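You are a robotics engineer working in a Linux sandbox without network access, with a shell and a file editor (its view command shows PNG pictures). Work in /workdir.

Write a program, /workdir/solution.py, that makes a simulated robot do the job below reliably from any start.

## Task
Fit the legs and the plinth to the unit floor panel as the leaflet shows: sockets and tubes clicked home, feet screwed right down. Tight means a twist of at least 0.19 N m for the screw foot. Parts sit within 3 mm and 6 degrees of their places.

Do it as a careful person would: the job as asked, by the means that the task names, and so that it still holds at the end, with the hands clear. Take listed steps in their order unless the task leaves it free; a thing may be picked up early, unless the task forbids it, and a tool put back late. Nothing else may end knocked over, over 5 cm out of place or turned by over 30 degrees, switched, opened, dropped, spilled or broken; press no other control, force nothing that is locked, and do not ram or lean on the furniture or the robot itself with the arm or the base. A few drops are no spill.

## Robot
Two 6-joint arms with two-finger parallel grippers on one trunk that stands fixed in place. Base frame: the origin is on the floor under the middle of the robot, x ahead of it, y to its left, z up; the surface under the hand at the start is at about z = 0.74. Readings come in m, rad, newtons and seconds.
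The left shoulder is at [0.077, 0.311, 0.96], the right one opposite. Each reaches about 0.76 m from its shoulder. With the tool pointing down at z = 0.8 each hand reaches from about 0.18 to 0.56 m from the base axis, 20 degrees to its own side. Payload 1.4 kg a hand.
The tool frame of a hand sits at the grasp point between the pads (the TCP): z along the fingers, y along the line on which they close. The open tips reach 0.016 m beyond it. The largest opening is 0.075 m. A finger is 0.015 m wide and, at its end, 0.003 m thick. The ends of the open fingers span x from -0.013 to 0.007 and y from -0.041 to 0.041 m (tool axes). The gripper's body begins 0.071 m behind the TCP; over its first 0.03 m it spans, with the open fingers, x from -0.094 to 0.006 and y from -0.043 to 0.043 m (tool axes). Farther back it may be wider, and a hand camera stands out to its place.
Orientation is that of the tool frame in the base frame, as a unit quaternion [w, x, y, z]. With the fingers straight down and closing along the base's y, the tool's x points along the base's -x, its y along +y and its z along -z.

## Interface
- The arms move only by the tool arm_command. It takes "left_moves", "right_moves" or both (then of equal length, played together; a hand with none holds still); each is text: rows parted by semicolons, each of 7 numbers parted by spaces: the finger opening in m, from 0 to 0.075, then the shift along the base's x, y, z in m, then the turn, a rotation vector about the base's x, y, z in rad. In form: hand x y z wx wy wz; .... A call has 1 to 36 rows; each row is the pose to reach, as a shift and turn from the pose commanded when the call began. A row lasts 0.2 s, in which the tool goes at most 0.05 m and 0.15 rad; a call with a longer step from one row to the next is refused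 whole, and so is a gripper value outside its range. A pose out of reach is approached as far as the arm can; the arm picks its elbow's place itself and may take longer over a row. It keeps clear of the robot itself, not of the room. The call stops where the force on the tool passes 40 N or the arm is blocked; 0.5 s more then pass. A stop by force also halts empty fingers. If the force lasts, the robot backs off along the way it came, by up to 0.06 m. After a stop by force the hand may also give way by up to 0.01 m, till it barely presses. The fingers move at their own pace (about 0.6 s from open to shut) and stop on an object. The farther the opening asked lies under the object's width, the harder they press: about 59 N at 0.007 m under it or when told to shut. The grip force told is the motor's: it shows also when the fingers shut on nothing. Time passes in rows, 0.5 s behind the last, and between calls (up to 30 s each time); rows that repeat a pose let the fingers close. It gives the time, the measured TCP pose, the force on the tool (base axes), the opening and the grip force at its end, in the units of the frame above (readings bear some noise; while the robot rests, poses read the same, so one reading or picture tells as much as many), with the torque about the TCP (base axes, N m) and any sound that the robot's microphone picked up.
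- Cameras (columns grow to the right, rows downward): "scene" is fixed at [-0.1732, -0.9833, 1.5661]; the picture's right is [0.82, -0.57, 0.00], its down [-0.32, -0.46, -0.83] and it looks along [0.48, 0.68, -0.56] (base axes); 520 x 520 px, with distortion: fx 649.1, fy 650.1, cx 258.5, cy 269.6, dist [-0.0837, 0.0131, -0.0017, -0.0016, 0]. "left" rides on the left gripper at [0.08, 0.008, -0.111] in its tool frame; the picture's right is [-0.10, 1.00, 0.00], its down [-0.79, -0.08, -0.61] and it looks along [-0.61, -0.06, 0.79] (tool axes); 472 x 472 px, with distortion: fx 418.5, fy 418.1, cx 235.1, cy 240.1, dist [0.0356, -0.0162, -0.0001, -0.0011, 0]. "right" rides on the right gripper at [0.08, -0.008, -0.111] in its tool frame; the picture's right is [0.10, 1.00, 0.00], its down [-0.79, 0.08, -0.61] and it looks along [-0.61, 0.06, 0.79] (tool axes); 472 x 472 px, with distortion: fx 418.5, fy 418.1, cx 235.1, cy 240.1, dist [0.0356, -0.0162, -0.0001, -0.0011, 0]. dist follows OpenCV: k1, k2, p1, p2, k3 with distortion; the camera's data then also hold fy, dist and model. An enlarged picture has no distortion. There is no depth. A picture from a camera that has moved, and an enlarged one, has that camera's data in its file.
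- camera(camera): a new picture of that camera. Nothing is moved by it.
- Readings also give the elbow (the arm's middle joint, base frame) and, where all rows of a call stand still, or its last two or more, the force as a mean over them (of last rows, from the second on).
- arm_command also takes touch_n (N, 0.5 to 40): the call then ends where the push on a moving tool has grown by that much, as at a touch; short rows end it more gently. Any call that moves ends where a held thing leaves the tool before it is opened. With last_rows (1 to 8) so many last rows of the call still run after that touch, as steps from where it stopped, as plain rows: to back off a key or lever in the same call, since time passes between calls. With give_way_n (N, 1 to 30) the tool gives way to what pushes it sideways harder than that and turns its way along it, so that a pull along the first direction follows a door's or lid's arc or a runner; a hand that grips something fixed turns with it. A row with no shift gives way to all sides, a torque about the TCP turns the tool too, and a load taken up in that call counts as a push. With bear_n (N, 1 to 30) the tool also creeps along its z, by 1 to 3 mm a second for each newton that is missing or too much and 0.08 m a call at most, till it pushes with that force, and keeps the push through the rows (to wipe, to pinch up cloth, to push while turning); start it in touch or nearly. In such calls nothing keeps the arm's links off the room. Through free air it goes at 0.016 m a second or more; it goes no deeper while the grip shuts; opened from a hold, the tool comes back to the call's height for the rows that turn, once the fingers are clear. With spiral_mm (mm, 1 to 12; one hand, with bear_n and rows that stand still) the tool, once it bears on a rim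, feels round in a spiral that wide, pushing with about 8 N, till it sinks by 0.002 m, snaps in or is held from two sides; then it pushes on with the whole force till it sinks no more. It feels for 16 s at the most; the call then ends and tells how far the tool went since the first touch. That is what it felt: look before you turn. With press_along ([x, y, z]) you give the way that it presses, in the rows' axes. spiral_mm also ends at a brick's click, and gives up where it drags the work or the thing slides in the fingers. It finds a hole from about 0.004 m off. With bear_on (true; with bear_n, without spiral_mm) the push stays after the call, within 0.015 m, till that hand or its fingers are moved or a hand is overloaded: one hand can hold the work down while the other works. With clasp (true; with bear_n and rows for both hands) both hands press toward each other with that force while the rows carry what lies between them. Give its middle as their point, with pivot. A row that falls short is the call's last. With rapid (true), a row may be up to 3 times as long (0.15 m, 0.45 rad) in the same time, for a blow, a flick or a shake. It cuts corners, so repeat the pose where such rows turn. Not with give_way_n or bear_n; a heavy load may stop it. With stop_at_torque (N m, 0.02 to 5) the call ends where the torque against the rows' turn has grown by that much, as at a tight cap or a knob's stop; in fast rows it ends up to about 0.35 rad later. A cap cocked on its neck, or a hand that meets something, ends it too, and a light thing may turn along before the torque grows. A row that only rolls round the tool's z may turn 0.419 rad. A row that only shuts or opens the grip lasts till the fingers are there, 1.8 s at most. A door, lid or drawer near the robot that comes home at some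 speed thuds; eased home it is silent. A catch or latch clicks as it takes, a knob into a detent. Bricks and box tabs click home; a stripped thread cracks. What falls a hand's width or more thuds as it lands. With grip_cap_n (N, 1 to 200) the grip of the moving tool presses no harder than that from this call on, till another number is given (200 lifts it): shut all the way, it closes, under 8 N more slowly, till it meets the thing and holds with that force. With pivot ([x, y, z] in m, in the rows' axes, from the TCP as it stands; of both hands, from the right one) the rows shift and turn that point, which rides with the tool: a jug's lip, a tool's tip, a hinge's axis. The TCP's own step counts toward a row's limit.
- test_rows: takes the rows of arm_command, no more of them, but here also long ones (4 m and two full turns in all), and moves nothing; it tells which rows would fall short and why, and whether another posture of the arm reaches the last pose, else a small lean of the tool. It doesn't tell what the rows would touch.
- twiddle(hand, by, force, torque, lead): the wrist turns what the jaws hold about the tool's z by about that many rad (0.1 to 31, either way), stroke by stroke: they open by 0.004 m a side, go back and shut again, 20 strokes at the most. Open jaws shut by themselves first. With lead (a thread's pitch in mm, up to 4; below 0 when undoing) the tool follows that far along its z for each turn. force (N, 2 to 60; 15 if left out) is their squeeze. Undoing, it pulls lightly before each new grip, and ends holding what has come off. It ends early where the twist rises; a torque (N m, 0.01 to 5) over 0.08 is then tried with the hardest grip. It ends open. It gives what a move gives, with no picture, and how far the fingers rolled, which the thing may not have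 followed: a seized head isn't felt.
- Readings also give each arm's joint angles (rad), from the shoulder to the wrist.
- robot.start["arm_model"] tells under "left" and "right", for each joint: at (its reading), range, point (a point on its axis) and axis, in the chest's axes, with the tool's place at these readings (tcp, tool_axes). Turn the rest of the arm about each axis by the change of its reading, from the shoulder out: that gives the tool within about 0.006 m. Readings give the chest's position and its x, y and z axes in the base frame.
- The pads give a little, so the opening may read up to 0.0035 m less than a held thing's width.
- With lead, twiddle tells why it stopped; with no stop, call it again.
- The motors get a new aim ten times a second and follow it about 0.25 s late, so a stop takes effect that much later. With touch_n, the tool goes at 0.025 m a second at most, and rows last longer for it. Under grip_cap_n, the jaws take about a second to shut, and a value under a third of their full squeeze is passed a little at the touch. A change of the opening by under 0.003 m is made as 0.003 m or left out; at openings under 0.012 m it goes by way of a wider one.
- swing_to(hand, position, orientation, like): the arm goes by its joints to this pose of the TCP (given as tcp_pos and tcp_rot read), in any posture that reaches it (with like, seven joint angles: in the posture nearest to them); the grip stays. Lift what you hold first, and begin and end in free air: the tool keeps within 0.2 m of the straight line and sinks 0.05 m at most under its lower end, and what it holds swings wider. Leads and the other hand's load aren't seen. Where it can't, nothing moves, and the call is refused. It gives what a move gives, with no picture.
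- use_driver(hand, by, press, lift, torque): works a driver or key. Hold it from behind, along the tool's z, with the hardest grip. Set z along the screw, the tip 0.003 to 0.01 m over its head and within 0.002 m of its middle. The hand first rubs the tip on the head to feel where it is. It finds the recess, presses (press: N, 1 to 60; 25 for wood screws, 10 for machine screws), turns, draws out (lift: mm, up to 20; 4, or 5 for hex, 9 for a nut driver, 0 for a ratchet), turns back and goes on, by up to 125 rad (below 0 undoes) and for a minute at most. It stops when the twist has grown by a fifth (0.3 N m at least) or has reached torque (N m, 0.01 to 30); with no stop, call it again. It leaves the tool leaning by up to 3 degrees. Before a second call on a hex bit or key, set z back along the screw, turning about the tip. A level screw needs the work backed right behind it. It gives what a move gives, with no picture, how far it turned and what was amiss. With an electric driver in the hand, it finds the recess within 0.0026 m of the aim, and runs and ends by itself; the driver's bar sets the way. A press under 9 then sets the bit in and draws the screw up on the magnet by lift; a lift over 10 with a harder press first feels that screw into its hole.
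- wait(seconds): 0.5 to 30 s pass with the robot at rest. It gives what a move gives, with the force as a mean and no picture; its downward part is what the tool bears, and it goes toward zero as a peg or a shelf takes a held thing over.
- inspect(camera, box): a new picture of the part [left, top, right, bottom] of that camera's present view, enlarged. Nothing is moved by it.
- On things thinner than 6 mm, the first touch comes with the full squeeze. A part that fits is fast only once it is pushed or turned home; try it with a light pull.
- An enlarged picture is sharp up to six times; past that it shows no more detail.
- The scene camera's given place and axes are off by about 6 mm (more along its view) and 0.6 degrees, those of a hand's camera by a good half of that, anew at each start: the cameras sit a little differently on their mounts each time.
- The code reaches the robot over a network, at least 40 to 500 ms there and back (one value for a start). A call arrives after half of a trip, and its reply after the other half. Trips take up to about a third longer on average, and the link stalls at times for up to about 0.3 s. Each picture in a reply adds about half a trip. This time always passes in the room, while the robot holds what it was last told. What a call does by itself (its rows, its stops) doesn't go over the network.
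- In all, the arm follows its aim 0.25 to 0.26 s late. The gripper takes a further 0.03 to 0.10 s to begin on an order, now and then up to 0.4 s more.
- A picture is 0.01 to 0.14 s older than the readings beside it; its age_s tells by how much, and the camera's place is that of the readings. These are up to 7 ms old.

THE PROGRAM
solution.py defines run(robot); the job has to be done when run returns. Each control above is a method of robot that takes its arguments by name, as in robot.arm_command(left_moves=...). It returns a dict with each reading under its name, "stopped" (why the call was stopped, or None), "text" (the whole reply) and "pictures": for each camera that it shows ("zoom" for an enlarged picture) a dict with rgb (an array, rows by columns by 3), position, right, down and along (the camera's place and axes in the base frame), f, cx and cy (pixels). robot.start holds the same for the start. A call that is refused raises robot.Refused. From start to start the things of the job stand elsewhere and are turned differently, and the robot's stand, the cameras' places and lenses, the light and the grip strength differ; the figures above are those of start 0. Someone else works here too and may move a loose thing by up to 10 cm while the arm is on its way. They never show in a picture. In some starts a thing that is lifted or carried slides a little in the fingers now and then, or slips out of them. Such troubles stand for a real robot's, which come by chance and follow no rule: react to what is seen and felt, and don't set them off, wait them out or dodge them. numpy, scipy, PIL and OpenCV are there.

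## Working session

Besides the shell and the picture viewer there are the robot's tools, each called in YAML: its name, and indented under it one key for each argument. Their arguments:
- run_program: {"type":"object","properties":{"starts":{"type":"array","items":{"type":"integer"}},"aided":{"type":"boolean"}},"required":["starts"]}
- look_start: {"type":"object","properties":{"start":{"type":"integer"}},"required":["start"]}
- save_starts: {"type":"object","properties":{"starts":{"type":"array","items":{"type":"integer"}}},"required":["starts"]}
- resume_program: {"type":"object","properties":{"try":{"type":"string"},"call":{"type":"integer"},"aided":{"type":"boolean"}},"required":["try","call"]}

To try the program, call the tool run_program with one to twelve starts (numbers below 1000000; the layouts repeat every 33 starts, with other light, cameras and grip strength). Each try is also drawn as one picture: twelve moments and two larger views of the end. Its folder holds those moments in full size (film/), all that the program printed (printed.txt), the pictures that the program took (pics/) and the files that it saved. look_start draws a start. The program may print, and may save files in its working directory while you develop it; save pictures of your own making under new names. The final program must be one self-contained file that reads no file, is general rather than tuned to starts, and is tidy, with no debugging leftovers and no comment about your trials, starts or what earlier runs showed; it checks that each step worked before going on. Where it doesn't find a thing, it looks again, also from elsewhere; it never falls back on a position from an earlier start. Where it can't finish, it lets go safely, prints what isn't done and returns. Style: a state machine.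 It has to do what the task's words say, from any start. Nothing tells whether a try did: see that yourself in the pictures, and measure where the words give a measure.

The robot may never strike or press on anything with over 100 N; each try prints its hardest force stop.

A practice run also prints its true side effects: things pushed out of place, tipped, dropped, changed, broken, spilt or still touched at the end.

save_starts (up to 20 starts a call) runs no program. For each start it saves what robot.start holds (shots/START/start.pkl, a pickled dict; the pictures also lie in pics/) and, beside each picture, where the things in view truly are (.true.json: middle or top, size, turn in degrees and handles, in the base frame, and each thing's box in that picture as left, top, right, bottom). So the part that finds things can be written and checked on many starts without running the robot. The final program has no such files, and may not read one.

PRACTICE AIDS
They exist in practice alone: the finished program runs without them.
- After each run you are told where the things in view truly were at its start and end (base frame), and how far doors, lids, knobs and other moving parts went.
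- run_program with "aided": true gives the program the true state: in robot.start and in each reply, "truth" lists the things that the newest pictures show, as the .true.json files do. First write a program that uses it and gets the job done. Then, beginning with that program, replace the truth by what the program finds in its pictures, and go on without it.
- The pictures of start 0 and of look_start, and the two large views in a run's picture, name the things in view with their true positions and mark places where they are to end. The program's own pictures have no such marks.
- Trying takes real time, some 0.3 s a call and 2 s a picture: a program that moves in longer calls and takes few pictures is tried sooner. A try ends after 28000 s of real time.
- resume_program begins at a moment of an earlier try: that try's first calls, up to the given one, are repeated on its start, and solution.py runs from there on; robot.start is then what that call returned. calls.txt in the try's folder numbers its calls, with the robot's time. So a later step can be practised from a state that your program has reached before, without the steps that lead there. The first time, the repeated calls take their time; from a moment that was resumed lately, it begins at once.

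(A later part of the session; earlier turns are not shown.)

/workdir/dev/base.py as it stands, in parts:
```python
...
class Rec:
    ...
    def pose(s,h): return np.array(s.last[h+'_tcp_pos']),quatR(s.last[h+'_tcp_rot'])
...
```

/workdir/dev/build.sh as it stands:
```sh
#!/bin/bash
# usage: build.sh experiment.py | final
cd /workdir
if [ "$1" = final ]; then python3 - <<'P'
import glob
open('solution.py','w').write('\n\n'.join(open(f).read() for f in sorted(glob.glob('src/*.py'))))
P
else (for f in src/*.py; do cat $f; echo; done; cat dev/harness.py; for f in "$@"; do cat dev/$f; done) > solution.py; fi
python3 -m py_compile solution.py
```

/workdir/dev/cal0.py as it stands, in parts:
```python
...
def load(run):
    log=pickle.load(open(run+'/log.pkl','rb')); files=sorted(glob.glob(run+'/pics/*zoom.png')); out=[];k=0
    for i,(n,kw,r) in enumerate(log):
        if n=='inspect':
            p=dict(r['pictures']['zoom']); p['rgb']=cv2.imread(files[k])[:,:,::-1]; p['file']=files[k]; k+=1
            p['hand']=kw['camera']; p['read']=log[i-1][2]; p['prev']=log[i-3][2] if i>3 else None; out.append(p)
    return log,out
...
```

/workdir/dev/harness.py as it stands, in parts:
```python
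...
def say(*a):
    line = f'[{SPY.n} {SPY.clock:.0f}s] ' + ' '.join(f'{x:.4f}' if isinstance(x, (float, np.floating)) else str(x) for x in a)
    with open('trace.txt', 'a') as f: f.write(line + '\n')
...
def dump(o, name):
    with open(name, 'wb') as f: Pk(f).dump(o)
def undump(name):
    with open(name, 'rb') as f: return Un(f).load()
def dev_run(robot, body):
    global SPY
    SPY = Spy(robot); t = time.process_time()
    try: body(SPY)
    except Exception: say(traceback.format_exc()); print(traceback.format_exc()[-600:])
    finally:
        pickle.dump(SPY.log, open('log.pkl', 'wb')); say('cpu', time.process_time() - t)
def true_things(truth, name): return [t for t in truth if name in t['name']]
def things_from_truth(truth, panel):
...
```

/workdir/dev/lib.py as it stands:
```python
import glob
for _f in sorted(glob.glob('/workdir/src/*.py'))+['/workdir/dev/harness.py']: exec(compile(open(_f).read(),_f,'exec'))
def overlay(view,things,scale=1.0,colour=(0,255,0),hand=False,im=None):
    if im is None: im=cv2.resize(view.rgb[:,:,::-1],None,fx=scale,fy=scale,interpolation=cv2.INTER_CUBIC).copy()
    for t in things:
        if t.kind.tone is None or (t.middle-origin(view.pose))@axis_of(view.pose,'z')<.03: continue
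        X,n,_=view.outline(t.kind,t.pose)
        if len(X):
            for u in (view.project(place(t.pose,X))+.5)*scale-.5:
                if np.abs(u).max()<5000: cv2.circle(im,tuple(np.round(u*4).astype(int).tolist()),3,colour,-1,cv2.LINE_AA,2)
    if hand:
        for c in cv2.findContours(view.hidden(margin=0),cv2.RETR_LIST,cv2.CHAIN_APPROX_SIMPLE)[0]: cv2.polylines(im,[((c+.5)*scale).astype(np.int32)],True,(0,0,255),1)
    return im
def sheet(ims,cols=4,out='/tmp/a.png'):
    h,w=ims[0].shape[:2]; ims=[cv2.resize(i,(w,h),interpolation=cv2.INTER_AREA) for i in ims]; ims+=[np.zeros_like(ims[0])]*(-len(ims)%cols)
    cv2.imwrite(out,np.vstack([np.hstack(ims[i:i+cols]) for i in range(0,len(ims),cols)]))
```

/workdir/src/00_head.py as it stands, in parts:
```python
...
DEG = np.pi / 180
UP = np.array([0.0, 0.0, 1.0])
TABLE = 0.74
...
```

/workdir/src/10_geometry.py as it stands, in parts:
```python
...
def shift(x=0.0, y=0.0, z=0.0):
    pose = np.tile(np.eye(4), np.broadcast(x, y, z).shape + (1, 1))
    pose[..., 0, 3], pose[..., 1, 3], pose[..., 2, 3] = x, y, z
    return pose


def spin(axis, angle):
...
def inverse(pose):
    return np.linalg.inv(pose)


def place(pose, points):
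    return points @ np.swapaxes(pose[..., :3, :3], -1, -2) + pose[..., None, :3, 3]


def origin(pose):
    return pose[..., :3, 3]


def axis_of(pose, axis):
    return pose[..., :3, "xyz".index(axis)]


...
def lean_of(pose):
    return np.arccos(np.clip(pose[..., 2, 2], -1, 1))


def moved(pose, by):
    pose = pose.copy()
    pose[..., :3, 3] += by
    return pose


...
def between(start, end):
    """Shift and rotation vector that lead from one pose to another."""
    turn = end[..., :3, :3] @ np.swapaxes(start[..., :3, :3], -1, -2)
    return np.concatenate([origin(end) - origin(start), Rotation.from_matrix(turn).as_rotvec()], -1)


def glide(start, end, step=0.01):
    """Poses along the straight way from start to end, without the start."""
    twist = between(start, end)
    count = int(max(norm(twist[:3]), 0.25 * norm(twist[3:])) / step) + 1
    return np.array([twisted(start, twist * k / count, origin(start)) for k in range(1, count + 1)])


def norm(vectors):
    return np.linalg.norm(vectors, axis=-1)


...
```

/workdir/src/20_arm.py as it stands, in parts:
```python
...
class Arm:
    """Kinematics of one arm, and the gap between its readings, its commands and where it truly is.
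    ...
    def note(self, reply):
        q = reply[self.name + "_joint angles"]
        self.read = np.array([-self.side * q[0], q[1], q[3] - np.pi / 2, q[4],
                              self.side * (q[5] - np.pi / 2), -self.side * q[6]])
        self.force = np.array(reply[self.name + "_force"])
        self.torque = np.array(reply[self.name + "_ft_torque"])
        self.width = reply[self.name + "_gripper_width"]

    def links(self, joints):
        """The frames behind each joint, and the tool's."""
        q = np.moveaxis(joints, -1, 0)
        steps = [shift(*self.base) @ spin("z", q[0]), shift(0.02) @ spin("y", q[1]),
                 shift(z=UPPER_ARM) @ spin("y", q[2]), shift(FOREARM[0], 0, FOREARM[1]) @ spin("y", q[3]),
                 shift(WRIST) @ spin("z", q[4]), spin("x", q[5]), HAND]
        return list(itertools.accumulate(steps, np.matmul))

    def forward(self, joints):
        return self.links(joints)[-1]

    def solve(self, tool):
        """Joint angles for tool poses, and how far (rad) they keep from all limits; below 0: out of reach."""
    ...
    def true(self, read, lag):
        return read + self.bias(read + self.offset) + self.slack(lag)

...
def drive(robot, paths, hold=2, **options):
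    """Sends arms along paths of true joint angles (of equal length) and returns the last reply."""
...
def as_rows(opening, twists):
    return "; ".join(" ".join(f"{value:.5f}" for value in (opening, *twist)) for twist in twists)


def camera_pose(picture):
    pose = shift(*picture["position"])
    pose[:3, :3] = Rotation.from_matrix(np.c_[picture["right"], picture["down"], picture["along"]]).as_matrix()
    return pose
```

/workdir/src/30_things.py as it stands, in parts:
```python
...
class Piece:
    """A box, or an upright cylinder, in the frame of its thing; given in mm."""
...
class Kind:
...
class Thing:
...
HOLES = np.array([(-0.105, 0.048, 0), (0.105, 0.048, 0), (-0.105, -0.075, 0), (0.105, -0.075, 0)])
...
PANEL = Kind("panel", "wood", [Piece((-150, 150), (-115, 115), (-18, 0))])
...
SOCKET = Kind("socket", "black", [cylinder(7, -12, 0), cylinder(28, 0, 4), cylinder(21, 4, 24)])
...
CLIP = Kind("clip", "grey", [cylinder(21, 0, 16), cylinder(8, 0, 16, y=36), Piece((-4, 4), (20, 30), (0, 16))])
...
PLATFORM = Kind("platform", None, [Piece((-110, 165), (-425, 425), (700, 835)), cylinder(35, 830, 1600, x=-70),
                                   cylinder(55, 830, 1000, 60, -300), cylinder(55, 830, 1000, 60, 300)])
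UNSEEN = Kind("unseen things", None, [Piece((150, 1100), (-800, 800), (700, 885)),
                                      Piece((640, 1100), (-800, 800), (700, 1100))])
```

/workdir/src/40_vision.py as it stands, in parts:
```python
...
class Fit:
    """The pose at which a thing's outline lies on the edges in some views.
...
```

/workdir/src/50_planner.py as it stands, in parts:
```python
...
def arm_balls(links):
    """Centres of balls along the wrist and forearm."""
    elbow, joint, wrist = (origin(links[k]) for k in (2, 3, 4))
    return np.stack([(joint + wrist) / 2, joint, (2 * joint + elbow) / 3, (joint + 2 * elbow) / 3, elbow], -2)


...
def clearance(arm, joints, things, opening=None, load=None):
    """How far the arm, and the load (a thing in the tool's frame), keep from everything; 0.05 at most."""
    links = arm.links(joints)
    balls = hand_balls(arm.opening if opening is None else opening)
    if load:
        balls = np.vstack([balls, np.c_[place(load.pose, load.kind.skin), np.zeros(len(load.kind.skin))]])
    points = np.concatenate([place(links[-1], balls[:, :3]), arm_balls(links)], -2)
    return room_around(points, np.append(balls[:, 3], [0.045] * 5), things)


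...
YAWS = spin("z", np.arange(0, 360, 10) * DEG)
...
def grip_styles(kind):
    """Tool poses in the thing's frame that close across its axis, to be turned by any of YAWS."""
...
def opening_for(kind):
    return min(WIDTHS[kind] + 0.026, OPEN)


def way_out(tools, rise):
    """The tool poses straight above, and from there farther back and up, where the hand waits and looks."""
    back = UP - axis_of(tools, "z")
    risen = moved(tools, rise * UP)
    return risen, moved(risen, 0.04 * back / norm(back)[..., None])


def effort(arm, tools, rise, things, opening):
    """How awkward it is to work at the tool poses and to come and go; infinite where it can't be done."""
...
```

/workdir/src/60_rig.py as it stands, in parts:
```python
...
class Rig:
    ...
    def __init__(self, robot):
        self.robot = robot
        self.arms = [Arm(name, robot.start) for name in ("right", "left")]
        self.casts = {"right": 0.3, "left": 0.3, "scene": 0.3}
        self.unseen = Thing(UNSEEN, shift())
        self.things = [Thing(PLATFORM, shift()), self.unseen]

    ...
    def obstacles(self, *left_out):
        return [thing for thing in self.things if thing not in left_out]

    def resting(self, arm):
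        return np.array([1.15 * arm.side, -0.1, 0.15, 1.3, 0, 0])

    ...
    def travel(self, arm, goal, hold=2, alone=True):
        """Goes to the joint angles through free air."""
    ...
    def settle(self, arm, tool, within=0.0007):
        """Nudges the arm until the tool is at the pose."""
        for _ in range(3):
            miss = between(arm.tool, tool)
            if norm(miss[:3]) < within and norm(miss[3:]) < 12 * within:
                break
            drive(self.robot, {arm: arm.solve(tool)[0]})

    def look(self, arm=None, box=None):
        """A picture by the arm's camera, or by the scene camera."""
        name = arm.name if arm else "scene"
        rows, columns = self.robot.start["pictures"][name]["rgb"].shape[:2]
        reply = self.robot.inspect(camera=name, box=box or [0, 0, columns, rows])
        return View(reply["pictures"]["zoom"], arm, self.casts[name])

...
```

```bash
cd /workdir/runs; cat 012_start*/trace.txt | cut -c1-420; tail -5 012_start0/calls.txt | cut -c1-200; grep -c . 012_start0/calls.txt; tail -4 012_start11/calls.txt | cut -c1-300
```

```text
[34 48s] panel 0.8449 [ 0.485 -0.01   0.758] 92.0000 [{'name': 'unit floor panel', 'centre': [0.501, -0.015, 0.749], 'size': [0.3, 0.23, 0.018], 'yaw': -88.0, 'tilt': 0, 'foot_top_z': [0.74, 0.758]}] {'right': 0.31000000000000055, 'left': 0.29000000000000054, 'scene': 0.3}
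[34 48s] 540
[58 85s] 583
[83 126s] cal [ 0.5048 -0.0214  0.758 ] -88.7943 [4.7 1.8 1.4 1.8 2.  1.5 3.6 2.8 4.9 1.  1.4 2.9 2.7 2.2 1.8 3.  1.6 1.2 2.4 1.4 2.1 2.3 3.1 1.4 3.9 3.  1.5 1.5] 3.8658
[83 126s] [-0.4581 -0.462   0.0946 -0.0455 -1.6559  2.9141] [-0.0045  0.0008  0.0064] [0.3559 0.7018 0.7752 0.8861 0.7517 0.7948]
[83 126s] [-0.8918 -0.4547 -0.2892 -1.3249  0.7712 -0.7345] [ 0.0021 -0.0001 -0.0005] [0.3901 0.6399 0.795  0.8252 0.7245 0.7851]
[83 126s] cpu 5.0470
[19 36s]   ! arm_command stopped in row 6 (left hand): the arm was blocked (forearm on something outside); the commanded pose is now the measured one | left joints allow a turn about the tool's z of: [2.094, -2.094] the left forearm leant on something, up to 46 N stops so far: 1 stopped in row 6 (left hand): the arm was blocked (forearm on something outside); the commanded pose is now the measured one
[20 38s]   ! arm_command stopped in row 3 (left hand): the arm was blocked; the commanded pose is now the measured one | left joints allow a turn about the tool's z of: [2.094, -2.094] the left forearm leant on something, up to 36 N stops so far: 2 stopped in row 3 (left hand): the arm was blocked; the commanded pose is now the measured one
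[21 39s]   ! arm_command stopped in row 3 (left hand): the arm was blocked; the commanded pose is now the measured one | left joints allow a turn about the tool's z of: [2.094, -2.094] the left forearm leant on something, up to 16 N stops so far: 3 stopped in row 3 (left hand): the arm was blocked; the commanded pose is now the measured one
[21 39s] Traceback (most recent call last):
  File "solution.py", line 894, in dev_run
    try: body(SPY)
         ~~~~^^^^^
  File "solution.py", line 917, in body
    arm.opening = 0.012; own = sweep(rig, arm); rig.balance(arm.name, own); views += own
                               ~~~~~^^^^^^^^^^
  File "solution.py", line 913, in sweep
    return rig.tour(arm, S)
           ~~~~~~~~^^^^^^^^
  File "solution.py", line 763, in tour
    self.travel(arm, goal)
    ~~~~~~~~~~~^^^^^^^^^^^
  File "solution.py", line 741, in travel
    raise Setback(f"the {arm.name} arm was stopped on its way")
<run_path>.Setback: the left arm was stopped on its way

[21 39s] cpu 0.2216
[34 44s] panel 0.6459 [ 0.45  -0.03   0.758] 172.0000 [{'name': 'unit floor panel', 'centre': [0.463, -0.045, 0.749], 'size': [0.3, 0.23, 0.018], 'yaw': -6.0, 'tilt': 0, 'foot_top_z': [0.74, 0.758]}] {'right': 0.29000000000000054, 'left': 0.2800000000000005, 'scene': 0.3}
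[34 44s] 581
[58 80s] 696
[83 121s] cal [ 0.4685 -0.0576  0.758 ] -7.2221 [2.8 1.9 1.7 1.6 3.  0.7 2.  0.9 1.2 1.7 2.4 2.3 2.  1.7 1.6 1.4 2.  1.6 1.8 1.6 3.4 1.5 0.9 2.7 5.7 2.2 3. ] 3.8976
[83 121s] [-0.8217 -0.3591  0.0409 -0.2754 -1.4394 -4.8644] [ 0.0011  0.0009 -0.0004] [0.3885 0.7085 0.8075 0.8965 0.7641 0.8217]
[83 121s] [-0.4791 -0.3799 -0.5954 -2.3401 -1.7042 -1.611 ] [ 0.0011 -0.0015 -0.0023] [0.361  0.6758 0.7604 0.8691 0.7539 0.7982]
[83 121s] cpu 5.1501
79 121.2 s inspect
80 123.1 s arm_command
81 123.3 s inspect
82 126.0 s arm_command
83 126.2 s inspect
83
18 34.2 s arm_command
19 36.2 s arm_command
20 37.8 s arm_command
21 39.3 s arm_command
```

```bash
cd /workdir/dev; python3 - <<'E'
from lib import *
log=pickle.load(open('../runs/012_start11/log.pkl','rb')); s=pickle.load(open('../shots/11/start.pkl','rb')); arm=Arm('left',s)
for i in (0,16,17,18,19,20):
    n,kw,r=log[i]
    if 'left_joint angles' in r:
        arm.note(r); L=arm.links(arm.read); print(i,list(kw),arm.read/DEG,[origin(l).round(3) for l in L[2:]],r['left_force'])
print(log[18][2]['text'])
print(s['pictures']['scene']['position'],s['left_tcp_pos'])
E
```

```text
0 ['left_moves'] [66.1193 -6.4171  8.7206 74.3126  0.1836 -0.5157] [array([0.056, 0.291, 1.222]), array([0.156, 0.517, 1.272]), array([0.163, 0.533, 1.2  ]), array([0.163, 0.533, 1.2  ]), array([0.161, 0.529, 1.028])] [2.4, 3.3, 2.8]
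17 ['right_moves'] [66.1766 -6.4744  8.7206 74.3126  0.1263  0.1719] [array([0.056, 0.291, 1.222]), array([0.156, 0.517, 1.273]), array([0.163, 0.533, 1.201]), array([0.163, 0.533, 1.201]), array([0.161, 0.529, 1.029])] [2.7, 3.4, 2.9]
18 ['left_moves'] [57.5823  8.0214  5.3975 84.2821 -0.3894  0.5157] [array([0.09 , 0.348, 1.221]), array([0.226, 0.561, 1.223]), array([0.22 , 0.553, 1.15 ]), array([0.22 , 0.553, 1.15 ]), array([0.186, 0.497, 0.991])] [-0.5, -2.1, 0.3]
19 ['left_moves'] [57.1812  8.3079  5.5121 84.2821 -0.2748  0.1719] [array([0.092, 0.349, 1.221]), array([0.228, 0.561, 1.221]), array([0.223, 0.552, 1.148]), array([0.223, 0.552, 1.148]), array([0.187, 0.495, 0.989])] [0.5, 0.6, 1.0]
20 ['left_moves'] [56.4936  9.6257  5.6267 84.7978 -0.2748  0.1719] [array([0.095, 0.353, 1.22 ]), array([0.235, 0.564, 1.214]), array([0.227, 0.553, 1.141]), array([0.227, 0.553, 1.141]), array([0.188, 0.492, 0.985])] [1.9, 1.1, 1.6]
clock: 36.2
left_tcp_pos: [0.1854, 0.4964, 0.9906]
left_tcp_rot: [-0.058, -0.477, 0.876, -0.036]
left_force: [-0.5, -2.1, 0.3]
left_ft_torque: [-0.17, 0.09, -0.04]
left_gripper_width: 0.0117
left_gripper_force: 0.0
left_joint angles: [-1.005, 0.14, 0.0, 1.665, 1.471, 1.564, -0.009]
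left_elbow: [0.0911, 0.348, 1.2211]
right_tcp_pos: [0.1692, -0.5296, 1.0266]
right_tcp_rot: [0.106, 0.542, 0.831, -0.069]
right_force: [0.5, -0.5, 0.2]
right_ft_torque: [0.03, -0.05, 0.05]
right_gripper_width: 0.0117
right_gripper_force: 0.1
right_joint angles: [-1.127, -0.117, 0.0, 1.737, 1.269, 1.578, 0.028]
right_elbow: [0.0552, -0.29, 1.222]
left joints allow a turn about the tool's z of: [2.094, -2.094]
the left forearm leant on something, up to 46 N
chest position: [-0.0001, -0.0002, 0.96]
chest axes: [[1.0, 0.0, 0.0001], [0.0, 1.0, 0.0002], [-0.0001, -0.0002, 1.0]]
stops so far: 1
stopped in row 6 (left hand): the arm was blocked (forearm on something outside); the commanded pose is now the measured one
[-0.0112 -0.8444  1.423 ] [0.2709, 0.0373, 0.9588]
```

View /workdir/runs/012_start11/film.png

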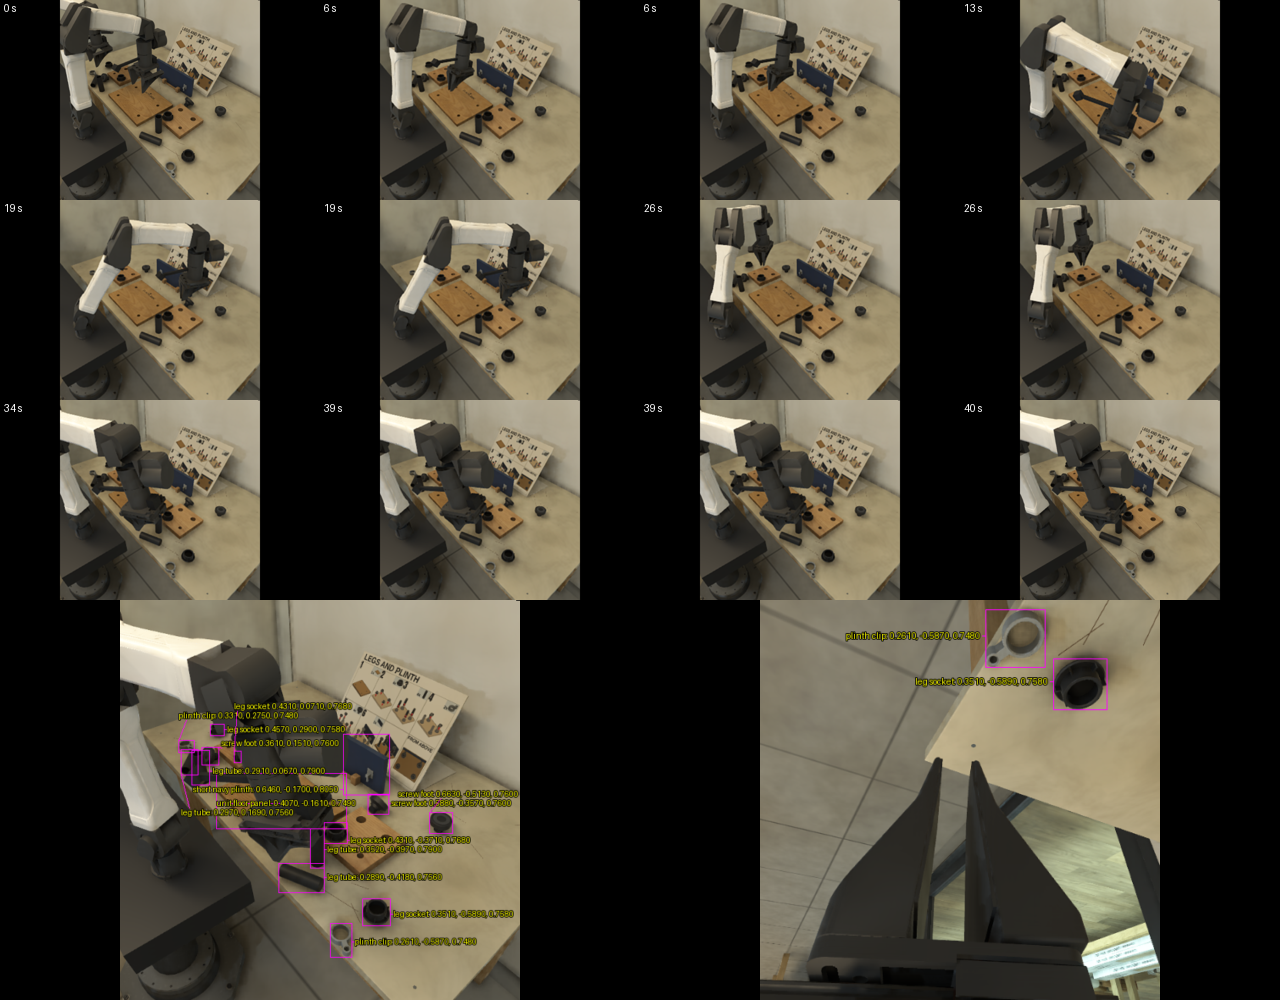

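```bash
cd /workdir/dev; cat > t2.py <<'E'
from lib import *
import json
ims=[]
for st in (0,11,14,2,19,5,17,3):
    s=pickle.load(open(f'../shots/{st}/start.pkl','rb')); p=s['pictures']['scene']; T=inverse(camera_pose(p))
    K=np.array([[p['f'],0,p['cx']],[0,p['fy'],p['cy']],[0,0,1]]); im=p['rgb'][:,:,::-1].copy()
    def line(a,b,c):
        X=place(T,np.linspace(a,b,30)); X=X[(X[:,2]>.1)&(np.abs(X[:,:2]/X[:,2:]).max(1)<.9)]
        if len(X)<2: return
        u=cv2.projectPoints(X,np.zeros(3),np.zeros(3),K,p['dist'])[0][:,0]; cv2.polylines(im,[u.astype(np.int32)],False,c,1)
    x,y,_=[t for t in json.load(open(f'../shots/{st}/pics/000_scene.true.json'))['things'] if 'panel' in t['name']][0]['centre']
    c=[(x-.2,y-.665,.74),(x+.52,y-.665,.74),(x+.52,y+.665,.74),(x-.2,y+.665,.74)]
    for i in range(4): line(c[i-1],c[i],(0,255,0))
    line((x+.56,y+.8,0),(x+.56,y+.8,1.5),(0,0,255)); line((x+.56,y+.8,0),(x-1,y+.8,0),(0,0,255))
    print(st,s['left_tcp_pos'],s['right_tcp_pos'],x,y)
    ims.append(im)
sheet(ims)
E
python3 t2.py
```

```text
0 [0.3301, 0.5147, 0.9567] [0.3441, -0.1904, 0.9563] 0.501 -0.015
11 [0.2709, 0.0373, 0.9588] [0.3278, -0.2899, 0.9563] 0.407 -0.161
14 [0.2033, 0.5205, 0.9786] [0.2684, -0.0235, 0.9577] 0.445 0.2
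2 [0.297, 0.2625, 1.0271] [0.269, -0.0497, 0.9564] 0.495 0.05
19 [0.2784, 0.4373, 0.9547] [0.3427, -0.1951, 0.957] 0.545 -0.05
5 [0.2697, 0.0443, 0.9588] [0.3085, -0.2467, 0.9767] 0.403 -0.154
17 [0.2661, 0.0487, 0.9596] [0.3202, -0.2314, 0.9872] 0.454 -0.067
3 [0.3191, 0.0935, 0.9585] [0.337, -0.2025, 0.9569] 0.424 -0.099
```

View /tmp/a.png

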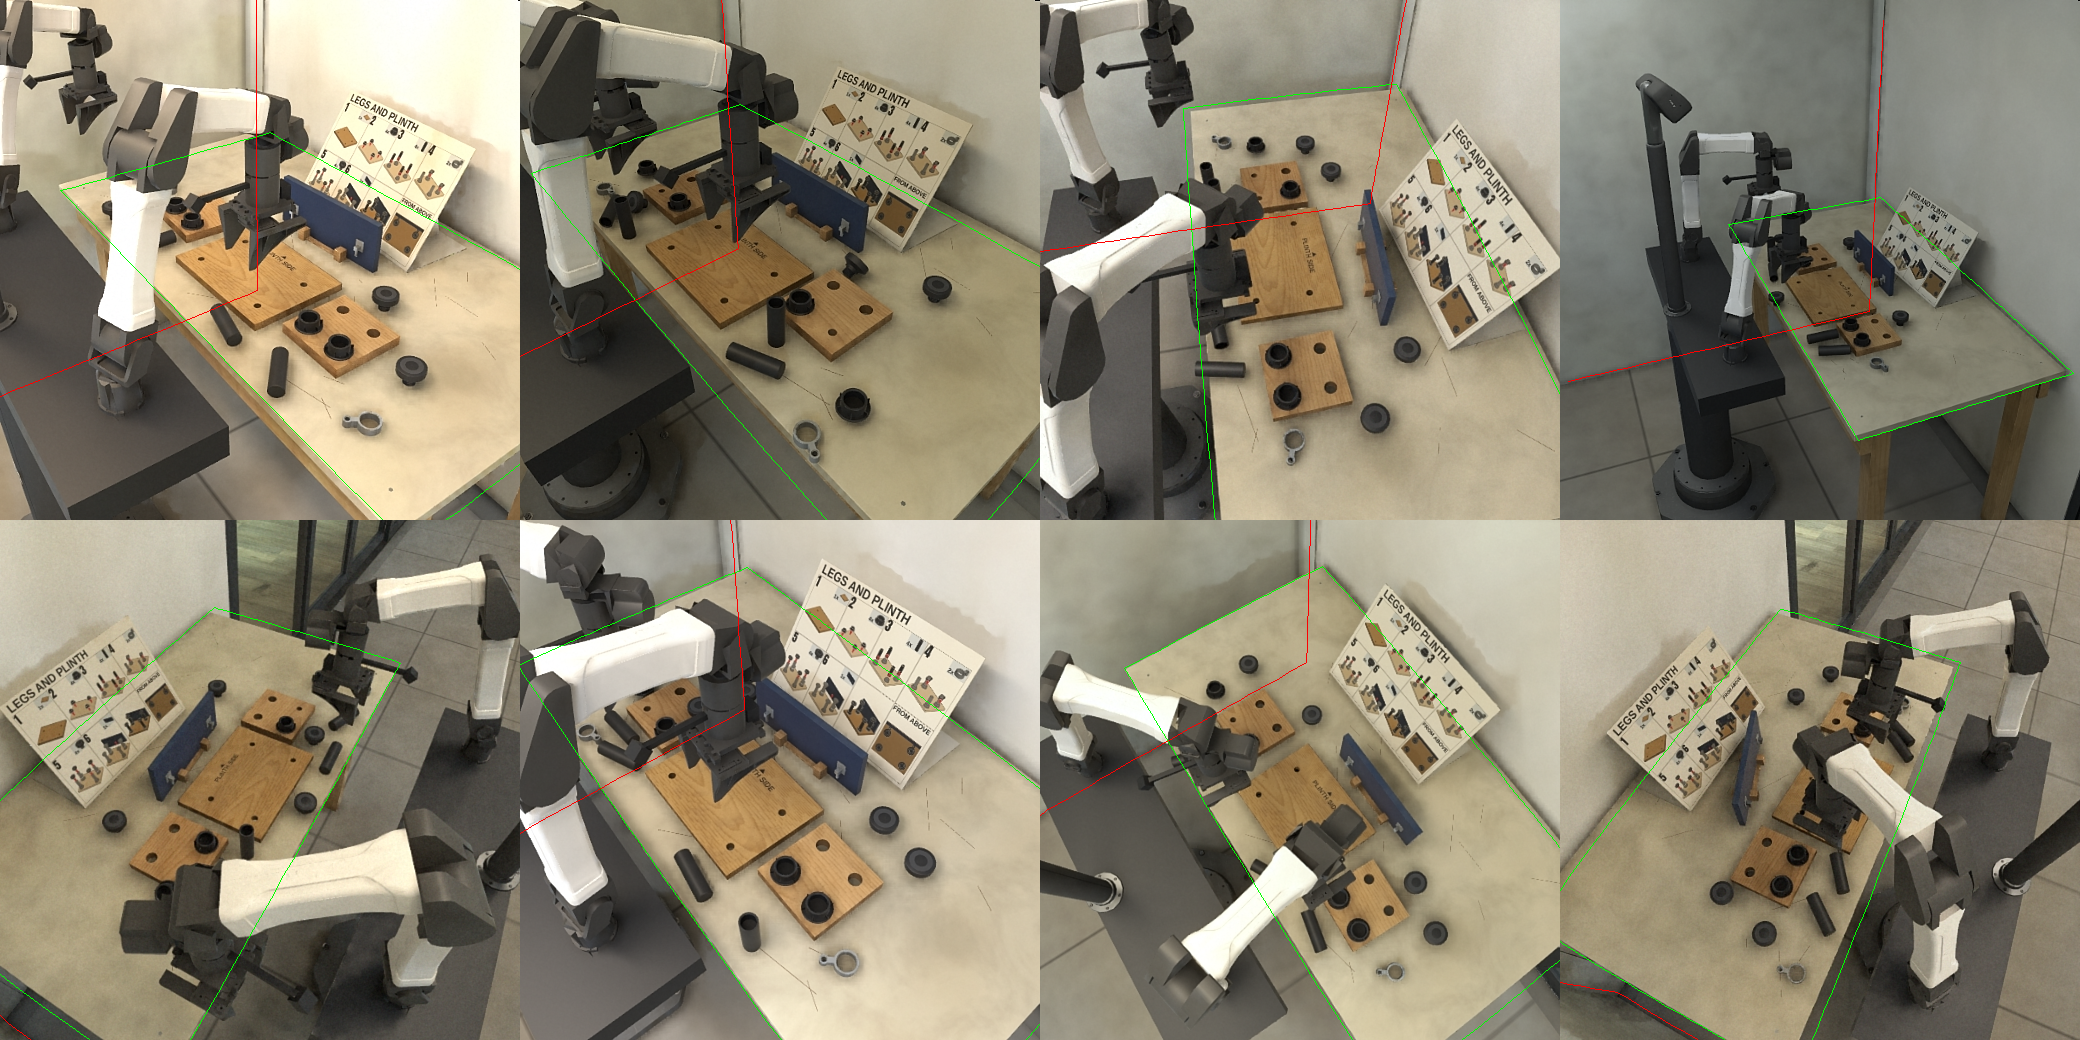

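```bash
cd /workdir/src
cat > ../dev/ed.py <<'E'
def sub(f,a,b):
    f='/workdir/src/'+f if '/' not in f else f
    s=open(f).read(); assert s.count(a)==1,(f,s.count(a),a); open(f,'w').write(s.replace(a,b))
def cut(f,a,b,new):
    f='/workdir/src/'+f if '/' not in f else f
    s=open(f).read(); i=s.index(a); j=s.index(b,i) if b else len(s); open(f,'w').write(s[:i]+new+s[j:])
E
cd ../dev; python3 - <<'E'
from ed import *
sub('50_planner.py','''    return np.stack([(joint + wrist) / 2, joint, (2 * joint + elbow) / 3, (joint + 2 * elbow) / 3, elbow], -2)''','''    motor = wrist + 0.06 * axis_of(links[3], "z")
    return np.stack([motor, joint, (2 * joint + elbow) / 3, (joint + 2 * elbow) / 3, elbow], -2)''')
sub('50_planner.py','[0.045] * 5','[0.05] * 5')
sub('60_rig.py','np.array([1.15 * arm.side, -0.1, 0.15, 1.3, 0, 0])','np.array([0.45 * arm.side, -0.2, 0.25, 1.35, 0, 0])')
sub('30_things.py','''Piece((640, 1100), (-800, 800), (700, 1100))])''','''Piece((640, 1100), (-800, 800), (700, 1100)),
                                      Piece((-400, 1100), (590, 800), (700, 1600))])
ROOM = Kind("walls and leaflet", None, [Piece((-900, 700), (745, 900), (0, 900)), Piece((520, 700), (-900, 900), (0, 900)),
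                                        Piece((295, 520), (-230, 230), (0, 80)), Piece((335, 520), (-230, 230), (0, 330))])''')
E
cat > x4.py <<'E'
def show(arm, r, label=''):
    say(label, 'tool', origin(arm.tool), 'F', arm.force, 'M', arm.torque, 'w', arm.width, '|', ' '.join(l for l in r['text'].split('\n') if not l.startswith(('left_', 'right_', 'chest', 'clock', 'left joints', 'right joints')))[:400])
def load_cal(robot, run):
    rig, views, panel, truth, n = undump(f'/workdir/runs/{run}/cal.pkl'); robot.n0 = n
    rig.things = [Thing(PLATFORM, shift()), Thing(ROOM, shift(*origin(panel)[:2], TABLE)), Thing(PANEL, panel)] + things_from_truth(truth, panel)
    return rig, rig.things[2]
def line(rig, arm, T, step=0.015, hold=2, **kw): return drive(rig.robot, {arm: arm.solve(glide(arm.tool, T, step))[0]}, hold, **kw)
def stand(rig, arm, rows=1, **kw):
    r = rig.robot.arm_command(**{arm.name + '_moves': as_rows(arm.opening, np.zeros((rows, 6)))}, **kw); arm.note(r)
    if 'bear_n' in kw: arm.lag = np.zeros(6)
    return r
def pick(rig, arm, thing, target, rise, name):
    styles = grip_styles(thing.kind); op = opening_for(thing.kind); G = YAWS[:, None] @ styles
    a = effort(arm, thing.pose @ G, 0.02, rig.things, op); b = effort(arm, target @ G, rise, rig.obstacles(thing), op)
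    tot = a + (b if thing.kind is CLIP else b.min(0)); i, j = np.unravel_index(np.argmin(tot), tot.shape); g = G[i, j]
    say('pick', name, tot[i, j], 'yaw', i * 10, 'tilt', lean_of(g @ spin('x', np.pi)) / DEG)
    arm.opening = op; rig.travel(arm, arm.solve(way_out(thing.pose @ g, 0.02)[1])[0]); v = rig.look(arm)
    f = Fit([v], thing.kind, thing.pose, [0.01, 0.01, 0.001, 0, 0, 0.1 if thing.kind is not SOCKET else 0], (20, 12, 6, 3, 2)); say('fit', (origin(f.pose) - origin(thing.pose)) * 1e3, f.matched, f.share); thing.pose = f.pose
    T = thing.pose @ g; drive(rig.robot, {arm: arm.solve(np.vstack([glide(arm.tool, way_out(T, 0.02)[0]), glide(way_out(T, 0.02)[0], T)]))[0]}); say('miss', between(arm.tool, T) * 1e3)
    rig.settle(arm, T, 0.002); say('miss', between(arm.tool, T) * 1e3)
    arm.opening = 0.0; show(arm, stand(rig, arm), 'shut'); arm.load = Thing(thing.kind, inverse(arm.tool) @ thing.pose); rig.things.remove(thing)
    T = arm.tool; show(arm, drive(rig.robot, {arm: arm.solve(np.vstack([glide(T, way_out(T, 0.025)[0]), glide(*way_out(T, 0.025))]))[0]}), 'lifted')
    w = rig.look(arm); f = Fit([w], thing.kind, w.tool @ arm.load.pose, [0.003] * 3 + [0.04] * 3, (12, 6, 3, 2)); say('inhand', between(w.tool @ arm.load.pose, f.pose) * 1e3, f.matched, f.share, f.doubt * 1e3)
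    arm.load.pose = inverse(w.tool) @ f.pose; dump((v, thing, w, Thing(thing.kind, f.pose)), name + '_pick.pkl')
def bring(rig, arm, target, rise):
    tools = target @ (YAWS if arm.load.kind is not CLIP else np.eye(4)[None]) @ inverse(arm.load.pose); c = effort(arm, tools, rise, rig.things, opening_for(arm.load.kind)); i = np.argmin(c); say('put', c[i], i * 10)
    rig.travel(arm, arm.solve(way_out(tools[i], rise)[1])[0]); return tools[i]
def body(robot):
    rig, panel = load_cal(robot, '012_start0')
    for arm, hole in ((rig.arms[0], 3), (rig.arms[0], 1)):
        thing = min((t for t in rig.things if t.kind is SOCKET and t.pose[2, 3] > 0.76), key=lambda t: norm(t.middle - arm.base)); target = panel.pose @ shift(*HOLES[hole])
        pick(rig, arm, thing, target, 0.02, f's{hole}')
        T = bring(rig, arm, target, 0.02); v = rig.look(arm)
        f = Fit([v], PANEL, panel.pose, [0.005, 0.005, 0.001, 0.003, 0.003, 0.02], (12, 8, 5, 3, 2), [Thing(SOCKET, v.tool @ arm.load.pose)]); say('panel', between(panel.pose, f.pose) * 1e3, f.matched, f.share)
        T = moved(T, origin(f.pose @ shift(*HOLES[hole])) - origin(target)); dump((v, Thing(PANEL, f.pose), Thing(SOCKET, v.tool @ arm.load.pose)), f's{hole}_put.pkl')
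        mid = moved(T, 0.03 * UP); show(arm, drive(robot, {arm: arm.solve(np.vstack([glide(arm.tool, mid), glide(mid, moved(T, 0.015 * UP), 0.005)]))[0]}), 'above'); say('miss', between(arm.tool, T) * 1e3)
        show(arm, stand(rig, arm, 3, bear_n=25, spiral_mm=5, press_along=[0, 0, -1]), 'spiral'); say('miss', between(arm.tool, T) * 1e3)
        rig.look(arm); arm.opening = 0.068; show(arm, stand(rig, arm), 'open'); say('miss', between(arm.tool, T) * 1e3); arm.load = None
        show(arm, line(rig, arm, way_out(T, 0.02)[1]), 'back'); rig.look(arm); say(true_things(robot.truth, 'socket'), true_things(robot.truth, 'panel'))
        thing.pose = target; rig.things.append(thing)
    dump((rig, panel, robot.n), 'state.pkl')
def run(robot): dev_run(robot, body)
E
./build.sh x4.py
```

```text
(no output)
```

resume_program:
  try: "012_start0"
  call: 83
  aided: true

```text
start 0: the program ran to its end; ended at 134 s after 2 calls; force stops 0; side effects: none; picture: runs/013_start0/film.png
truly, at the start (base frame, m): unit floor panel middle [0.501, -0.015, 0.749], turned -88.0 degrees; plinth clip middle [0.542, 0.445, 0.748], turned -51.0 degrees; plinth clip middle [0.399, -0.47, 0.748], turned 49.0 degrees; short navy plinth middle [0.702, -0.009, 0.805], turned -85.0 degrees; leg socket middle [0.483, 0.308, 0.768], turned -93.0 degrees; leg tube middle [0.37, 0.21, 0.756], turned 180.0 degrees; screw foot middle [0.657, 0.243, 0.76], turned 87.0 degrees; leg socket middle [0.472, -0.235, 0.768], turned -90.0 degrees; leg tube middle [0.346, -0.135, 0.756], turned -103.0 degrees; screw foot middle [0.539, -0.442, 0.76], turned -22.0 degrees; leg socket middle [0.479, 0.22, 0.768], turned -93.0 degrees; leg tube middle [0.369, 0.306, 0.756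], turned -60.0 degrees; screw foot middle [0.35, 0.388, 0.76], turned -84.0 degrees; leg socket middle [0.472, -0.323, 0.768], turned -90.0 degrees; leg tube middle [0.352, -0.299, 0.756], turned -131.0 degrees; screw foot middle [0.651, -0.26, 0.76], turned -146.0 degrees
truly, at the end (base frame, m): unit floor panel middle [0.501, -0.015, 0.749], turned -88.0 degrees; plinth clip middle [0.542, 0.445, 0.748], turned -51.0 degrees; plinth clip middle [0.399, -0.47, 0.748], turned 49.0 degrees; short navy plinth middle [0.702, -0.009, 0.805], turned -85.0 degrees; leg socket middle [0.483, 0.308, 0.768], turned -93.0 degrees; leg tube middle [0.37, 0.21, 0.756], turned 180.0 degrees; screw foot middle [0.657, 0.243, 0.76], turned 87.0 degrees; leg socket middle [0.472, -0.235, 0.768], turned -90.0 degrees; leg tube middle [0.346, -0.135, 0.756], turned -103.0 degrees; screw foot middle [0.539, -0.442, 0.76], turned -22.0 degrees; leg tube middle [0.369, 0.306, 0.756], turned -60.0 degrees; screw foot middle [0.35, 0.388, 0.76], turned -84.0 degrees; leg socket middle [0.472, -0.323, 0.768], turned -90.0 degrees; leg tube middle [0.352, -0.299, 0.756], turned -131.0 degrees; screw foot middle [0.651, -0.26, 0.76], turned -146.0 degrees; leg parts holder middle [0.516, -0.279, 0.751], turned -90.0 degrees
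)
         ~~~~^^^^^
  File "solution.py", line 943, in body
    pick(rig, arm, thing, target, 0.02, f's{hole}')
    ~~~~^^^^^^^^^^^^^^^^^^^^^^^^^^^^^^^^^^^^^^^^^^^
  File "solution.py", line 928, in pick
    arm.opening = op; rig.travel(arm, arm.solve(way_out(thing.pose @ g, 0.02)[1])[0]); v = rig.look(arm)
                                                                                           ~~~~~~~~^^^^^
  File "solution.py", line 758, in look
    rows, columns = self.robot.start["pictures"][name]["rgb"].shape[:2]
                    ~~~~~~~~~~~~~~~~~~~~~~~~~~~~^^^^^^
KeyError: 'right'
```

```bash
cd /workdir/dev; python3 - <<'E'
from ed import *
sub('60_rig.py','''        rows, columns = self.robot.start["pictures"][name]["rgb"].shape[:2]
''','''        rows, columns = self.frames[name]
''')
sub('60_rig.py','''        self.unseen =''','''        self.frames = {name: picture["rgb"].shape[:2] for name, picture in robot.start["pictures"].items()}
        self.unseen =''')
sub('/workdir/dev/x4.py',"robot.n0 = n\n","robot.n0 = n; rig.frames = {'left': (472, 472), 'right': (472, 472), 'scene': (520, 520)}\n")
E
./build.sh x4.py; cat ../runs/013_start0/trace.txt | head -3
```

```text
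[83 126s] pick s3 0.1206 yaw 90 tilt 5.0000
[85 133s] Traceback (most recent call last):
  File "solution.py", line 898, in dev_run
```

resume_program:
  try: "012_start0"
  call: 83
  aided: true

```text
start 0: the program ran to its end; ended at 207 s after 30 calls; force stops 0; side effects: none; picture: runs/014_start0/film.png
truly, at the start (base frame, m): unit floor panel middle [0.501, -0.015, 0.749], turned -88.0 degrees; plinth clip middle [0.542, 0.445, 0.748], turned -51.0 degrees; plinth clip middle [0.399, -0.47, 0.748], turned 49.0 degrees; short navy plinth middle [0.702, -0.009, 0.805], turned -85.0 degrees; leg socket middle [0.483, 0.308, 0.768], turned -93.0 degrees; leg tube middle [0.37, 0.21, 0.756], turned 180.0 degrees; screw foot middle [0.657, 0.243, 0.76], turned 87.0 degrees; leg socket middle [0.472, -0.235, 0.768], turned -90.0 degrees; leg tube middle [0.346, -0.135, 0.756], turned -103.0 degrees; screw foot middle [0.539, -0.442, 0.76], turned -22.0 degrees; leg socket middle [0.479, 0.22, 0.768], turned -93.0 degrees; leg tube middle [0.369, 0.306, 0.756], turned -60.0 degrees; screw foot middle [0.35, 0.388, 0.76], turned -84.0 degrees; leg socket middle [0.472, -0.323, 0.768], turned -90.0 degrees; leg tube middle [0.352, -0.299, 0.756], turned -131.0 degrees; screw foot middle [0.651, -0.26, 0.76], turned -146.0 degrees
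truly, at the end (base frame, m): unit floor panel middle [0.502, -0.015, 0.749], turned -88.0 degrees; plinth clip middle [0.542, 0.445, 0.748], turned -51.0 degrees; plinth clip middle [0.399, -0.47, 0.748], turned 49.0 degrees; short navy plinth middle [0.702, -0.009, 0.805], turned -85.0 degrees; leg socket middle [0.483, 0.308, 0.768], turned -93.0 degrees; leg tube middle [0.37, 0.21, 0.756], turned 180.0 degrees; screw foot middle [0.657, 0.243, 0.76], turned 87.0 degrees; leg socket middle [0.552, -0.119, 0.765], turned -91.0 degrees; leg tube middle [0.346, -0.135, 0.756], turned -103.0 degrees; screw foot middle [0.539, -0.442, 0.76], turned -22.0 degrees; leg tube middle [0.369, 0.306, 0.756], turned -60.0 degrees; screw foot middle [0.35, 0.388, 0.76], turned -84.0 degrees; leg socket middle [0.43, -0.119, 0.773], turned -66.0 degrees; leg tube middle [0.352, -0.299, 0.756], turned -131.0 degrees; screw foot middle [0.651, -0.26, 0.76], turned -146.0 degrees; leg parts holder middle [0.516, -0.279, 0.751], turned -90.0 degrees
```

```bash
cd /workdir/runs; cut -c1-700 $(ls -d 0*|tail -1)/trace.txt
```

```text
[83 126s] pick s3 0.1206 yaw 90 tilt 5.0000
[86 133s] fit [-0.5778 -2.7693 -2.0258] 96 0.9697
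[87 136s] miss [-0.1533  0.3276 -1.4509  1.4304  6.7673 -4.2626]
[87 136s] miss [-0.1533  0.3276 -1.4509  1.4304  6.7673 -4.2626]
[88 138s] shut tool [ 0.4674 -0.3316  0.7932] F [0.  0.8 4.2] M [-0.08  0.04 -0.04] w 0.0407 | 
[89 141s] lifted tool [ 0.4651 -0.3315  0.8567] F [ 0.3  0.5 -3.3] M [-0.09 -0.06 -0.01] w 0.0407 | 
[90 141s] inhand [ 0.1889  0.0525  0.3025  8.6249 32.8398  3.6702] 83 0.9121 [ 0.2041  0.0883  0.2804 19.2351 18.97   30.8225]
[90 141s] put 0.0632 20
[92 144s] panel [ 0.1735 -2.2212 -0.6636 -0.2753 -0.6613 -3.4017] 81 0.8804
[93 147s] above tool [ 0.4283 -0.135   0.8039] F [0.6 1.5 1.5] M [-0.07  0.02 -0.06] w 0.0407 | 
[93 147s] miss [ -1.0207   3.5777 -13.7742   0.5063   3.6037   2.4363]
[94 164s] spiral tool [ 0.4301 -0.1363  0.7997] F [ 3.7  2.5 11.6] M [-0.15  0.07 -0.07] w 0.0407 | the right tool went since the first touch: [0.0013, -0.0002, 0.0]
[94 164s] miss [ -2.8234   4.8664  -9.5813  -5.9067 -22.138    5.2148]
[96 166s] open tool [ 0.4306 -0.1369  0.7869] F [-1.   1.7  1.3] M [-0.01  0.08 -0.07] w 0.0678 | 
[96 166s] miss [ -3.3302   5.5025   3.275   -9.3435 -17.1695  -0.0171]
[97 168s] back tool [ 0.4216 -0.1393  0.8406] F [-0.3 -0.8 -3. ] M [ 0.08 -0.04  0.05] w 0.0678 | 
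[98 168s] [{'name': 'leg socket', 'centre': [0.472, -0.235, 0.768], 'size': [0.056, 0.056, 0.036], 'yaw': -90.0, 'tilt': 0, 'foot_top_z': [0.75, 0.786]}, {'name': 'leg socket', 'centre': [0.43, -0.12, 0.773], 'size': [0.056, 0.056, 0.036], 'yaw': -66.0, 'tilt': 20, 'foot_top_z': [0.744, 0.803]}] [{'name': 'unit floor panel', 'centre': [0.501, -0.015, 0.749], 'size': [0.3, 0.23, 0.018], 'yaw': -88.0, 'tilt': 0, 'foot_top_z': [0.74, 0.758]}]
[98 168s] pick s1 0.3370 yaw 100 tilt 15.0000
[100 170s] fit [-1.4228  0.901  -2.5562] 100 0.9709
[101 173s] miss [ 2.1702 -1.5813  2.0792  0.0398 -6.7449 -4.1702]
[102 175s] miss [-1.0118 -0.9749 -0.4162 -0.4896  4.8513 -1.6702]
[103 176s] shut tool [ 0.4676 -0.2404  0.7925] F [ 0.  -0.2  0.5] M [-0.02  0.06  0.05] w 0.0400 | 
[104 179s] lifted tool [ 0.463  -0.2407  0.8572] F [-0.7  0.  -4.5] M [ 0.01 -0.11  0.03] w 0.0400 | 
[105 179s] inhand [  0.4087  -0.3435   0.7078 -28.7648  24.2816   3.3602] 84 0.8842 [ 0.3009  0.0992  0.3075 13.2923 12.0501 30.2806]
[105 179s] put 0.2080 0
[107 181s] panel [-4.5054 -1.6876 -0.0125 -0.5829 -0.2565  4.7246] 50 0.9615
[108 184s] above tool [ 0.5475 -0.1281  0.8044] F [1.6 0.8 3. ] M [0.03 0.11 0.  ] w 0.0400 | 
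[108 184s] miss [ -1.3529   0.201  -14.1215   2.5474  -1.9568   1.405 ]
[109 203s] spiral tool [ 0.5498 -0.1277  0.7868] F [-9.9 -2.2  9.7] M [-0.12 -0.09 -0.06] w 0.0399 | the right tool went since the first touch: [0.0012, 0.0011, -0.0007]
[109 203s] miss [-3.6279 -0.1773  3.4821 15.8503 24.9592  9.864 ]
[111 204s] open tool [ 0.549  -0.128   0.7729] F [-5.2 -0.6  8.7] M [-0.32 -0.07 -0.14] w 0.0679 | 
[111 204s] miss [-2.8294  0.106  17.4086 19.8609 13.8286  9.7259]
[112 206s] back tool [ 0.5326 -0.1352  0.8233] F [ 0.7  1.1 -2.7] M [-0.01 -0.06 -0.08] w 0.0679 | 
[113 206s] [{'name': 'leg socket', 'centre': [0.552, -0.119, 0.765], 'size': [0.056, 0.056, 0.036], 'yaw': -91.0, 'tilt': 0, 'foot_top_z': [0.747, 0.783]}, {'name': 'leg socket', 'centre': [0.43, -0.119, 0.773], 'size': [0.056, 0.056, 0.036], 'yaw': -66.0, 'tilt': 20, 'foot_top_z': [0.744, 0.802]}] [{'name': 'unit floor panel', 'centre': [0.502, -0.015, 0.749], 'size': [0.3, 0.23, 0.018], 'yaw': -88.0, 'tilt': 0, 'foot_top_z': [0.74, 0.758]}]
[113 206s] cpu 0.6483
```

```bash
cd /workdir/dev; grep -n "" ../runs/014_start0/calls.txt | tail -8; python3 - <<'E'
from lib import *
ims=[]
for h in (3,1):
    v,t,w,t2=undump(f'../runs/014_start0/s{h}_pick.pkl'); ims+=[overlay(v,[t],1.3,hand=True),overlay(w,[t2],1.3,hand=True)]
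    v,p,s=undump(f'../runs/014_start0/s{h}_put.pkl'); ims+=[overlay(v,[p,s],1.3)]
sheet(ims,3)
E
cat > x5.py <<'E'
def jac(arm):
    L = arm.links(arm.read); A = np.array([axis_of(L[j], a) for j, a in enumerate('zyyyzx')]); P = np.array([origin(l) for l in L[:6]])
    return np.c_[np.cross(A, origin(L[-1]) - P), A].T
def jstep(rig, arm, d, rows=3, **kw):
    u = arm.u + d; tw = between(arm.forward(arm.u), arm.forward(u)); arm.u = u; n = int(max(norm(tw[:3]) / 0.04, norm(tw[3:]) / 0.12)) + 1
    r = rig.robot.arm_command(**{arm.name + '_moves': as_rows(arm.opening, [tw * min(1, (k + 1) / n) for k in range(n + rows - 1)])}, **kw); arm.note(r); return r
def body(robot):
    rig, panel = load_cal(robot, '012_start0'); arm = rig.arms[0]; arm.note(robot.start); arm.opening = 0.0; arm.u = arm.read + np.array([0, 3, 0, 0, 0, 0]) * DEG
    rec = []
    for j in range(6):
        for d in (2, -4, 2):
            a0 = arm.read; w0 = np.r_[arm.force, arm.torque]; jstep(rig, arm, np.eye(6)[j] * d * DEG); w = np.r_[arm.force, arm.torque]
            lag = np.eye(6)[j] * d * DEG - (arm.read - a0); tau = -jac(arm).T @ (w - w0); rec.append((lag, tau)); say(j, 'dlag', (lag / DEG).round(2), 'dtau', tau.round(2), 'w', w)
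    L, T = np.array(rec).transpose(1, 0, 2); K = (L * T).sum(0) / (L * L).sum(0); say('K', K); say(np.linalg.lstsq(L, T)[0].round(1))
    K = np.maximum(K, [20, 50, 50, 8, 5, 5])
    for f in (12, 16, 20, 24, 28, 32, 0, 0):
        w = np.r_[arm.force, arm.torque]; r = jstep(rig, arm, 0.8 * jac(arm).T @ (w - np.r_[0, 0, f, 0, 0, 0]) / K); show(arm, r, f)
    rig.look(arm); say(true_things(robot.truth, 'socket'), true_things(robot.truth, 'panel'))
def run(robot): dev_run(robot, body)
E
./build.sh x4.py x5.py
```

```text
106:106 181.0 s arm_command
107:107 181.2 s inspect
108:108 183.9 s arm_command
109:109 202.7 s arm_command
110:110 202.9 s inspect
111:111 204.2 s arm_command
112:112 206.5 s arm_command
113:113 206.7 s inspect
```

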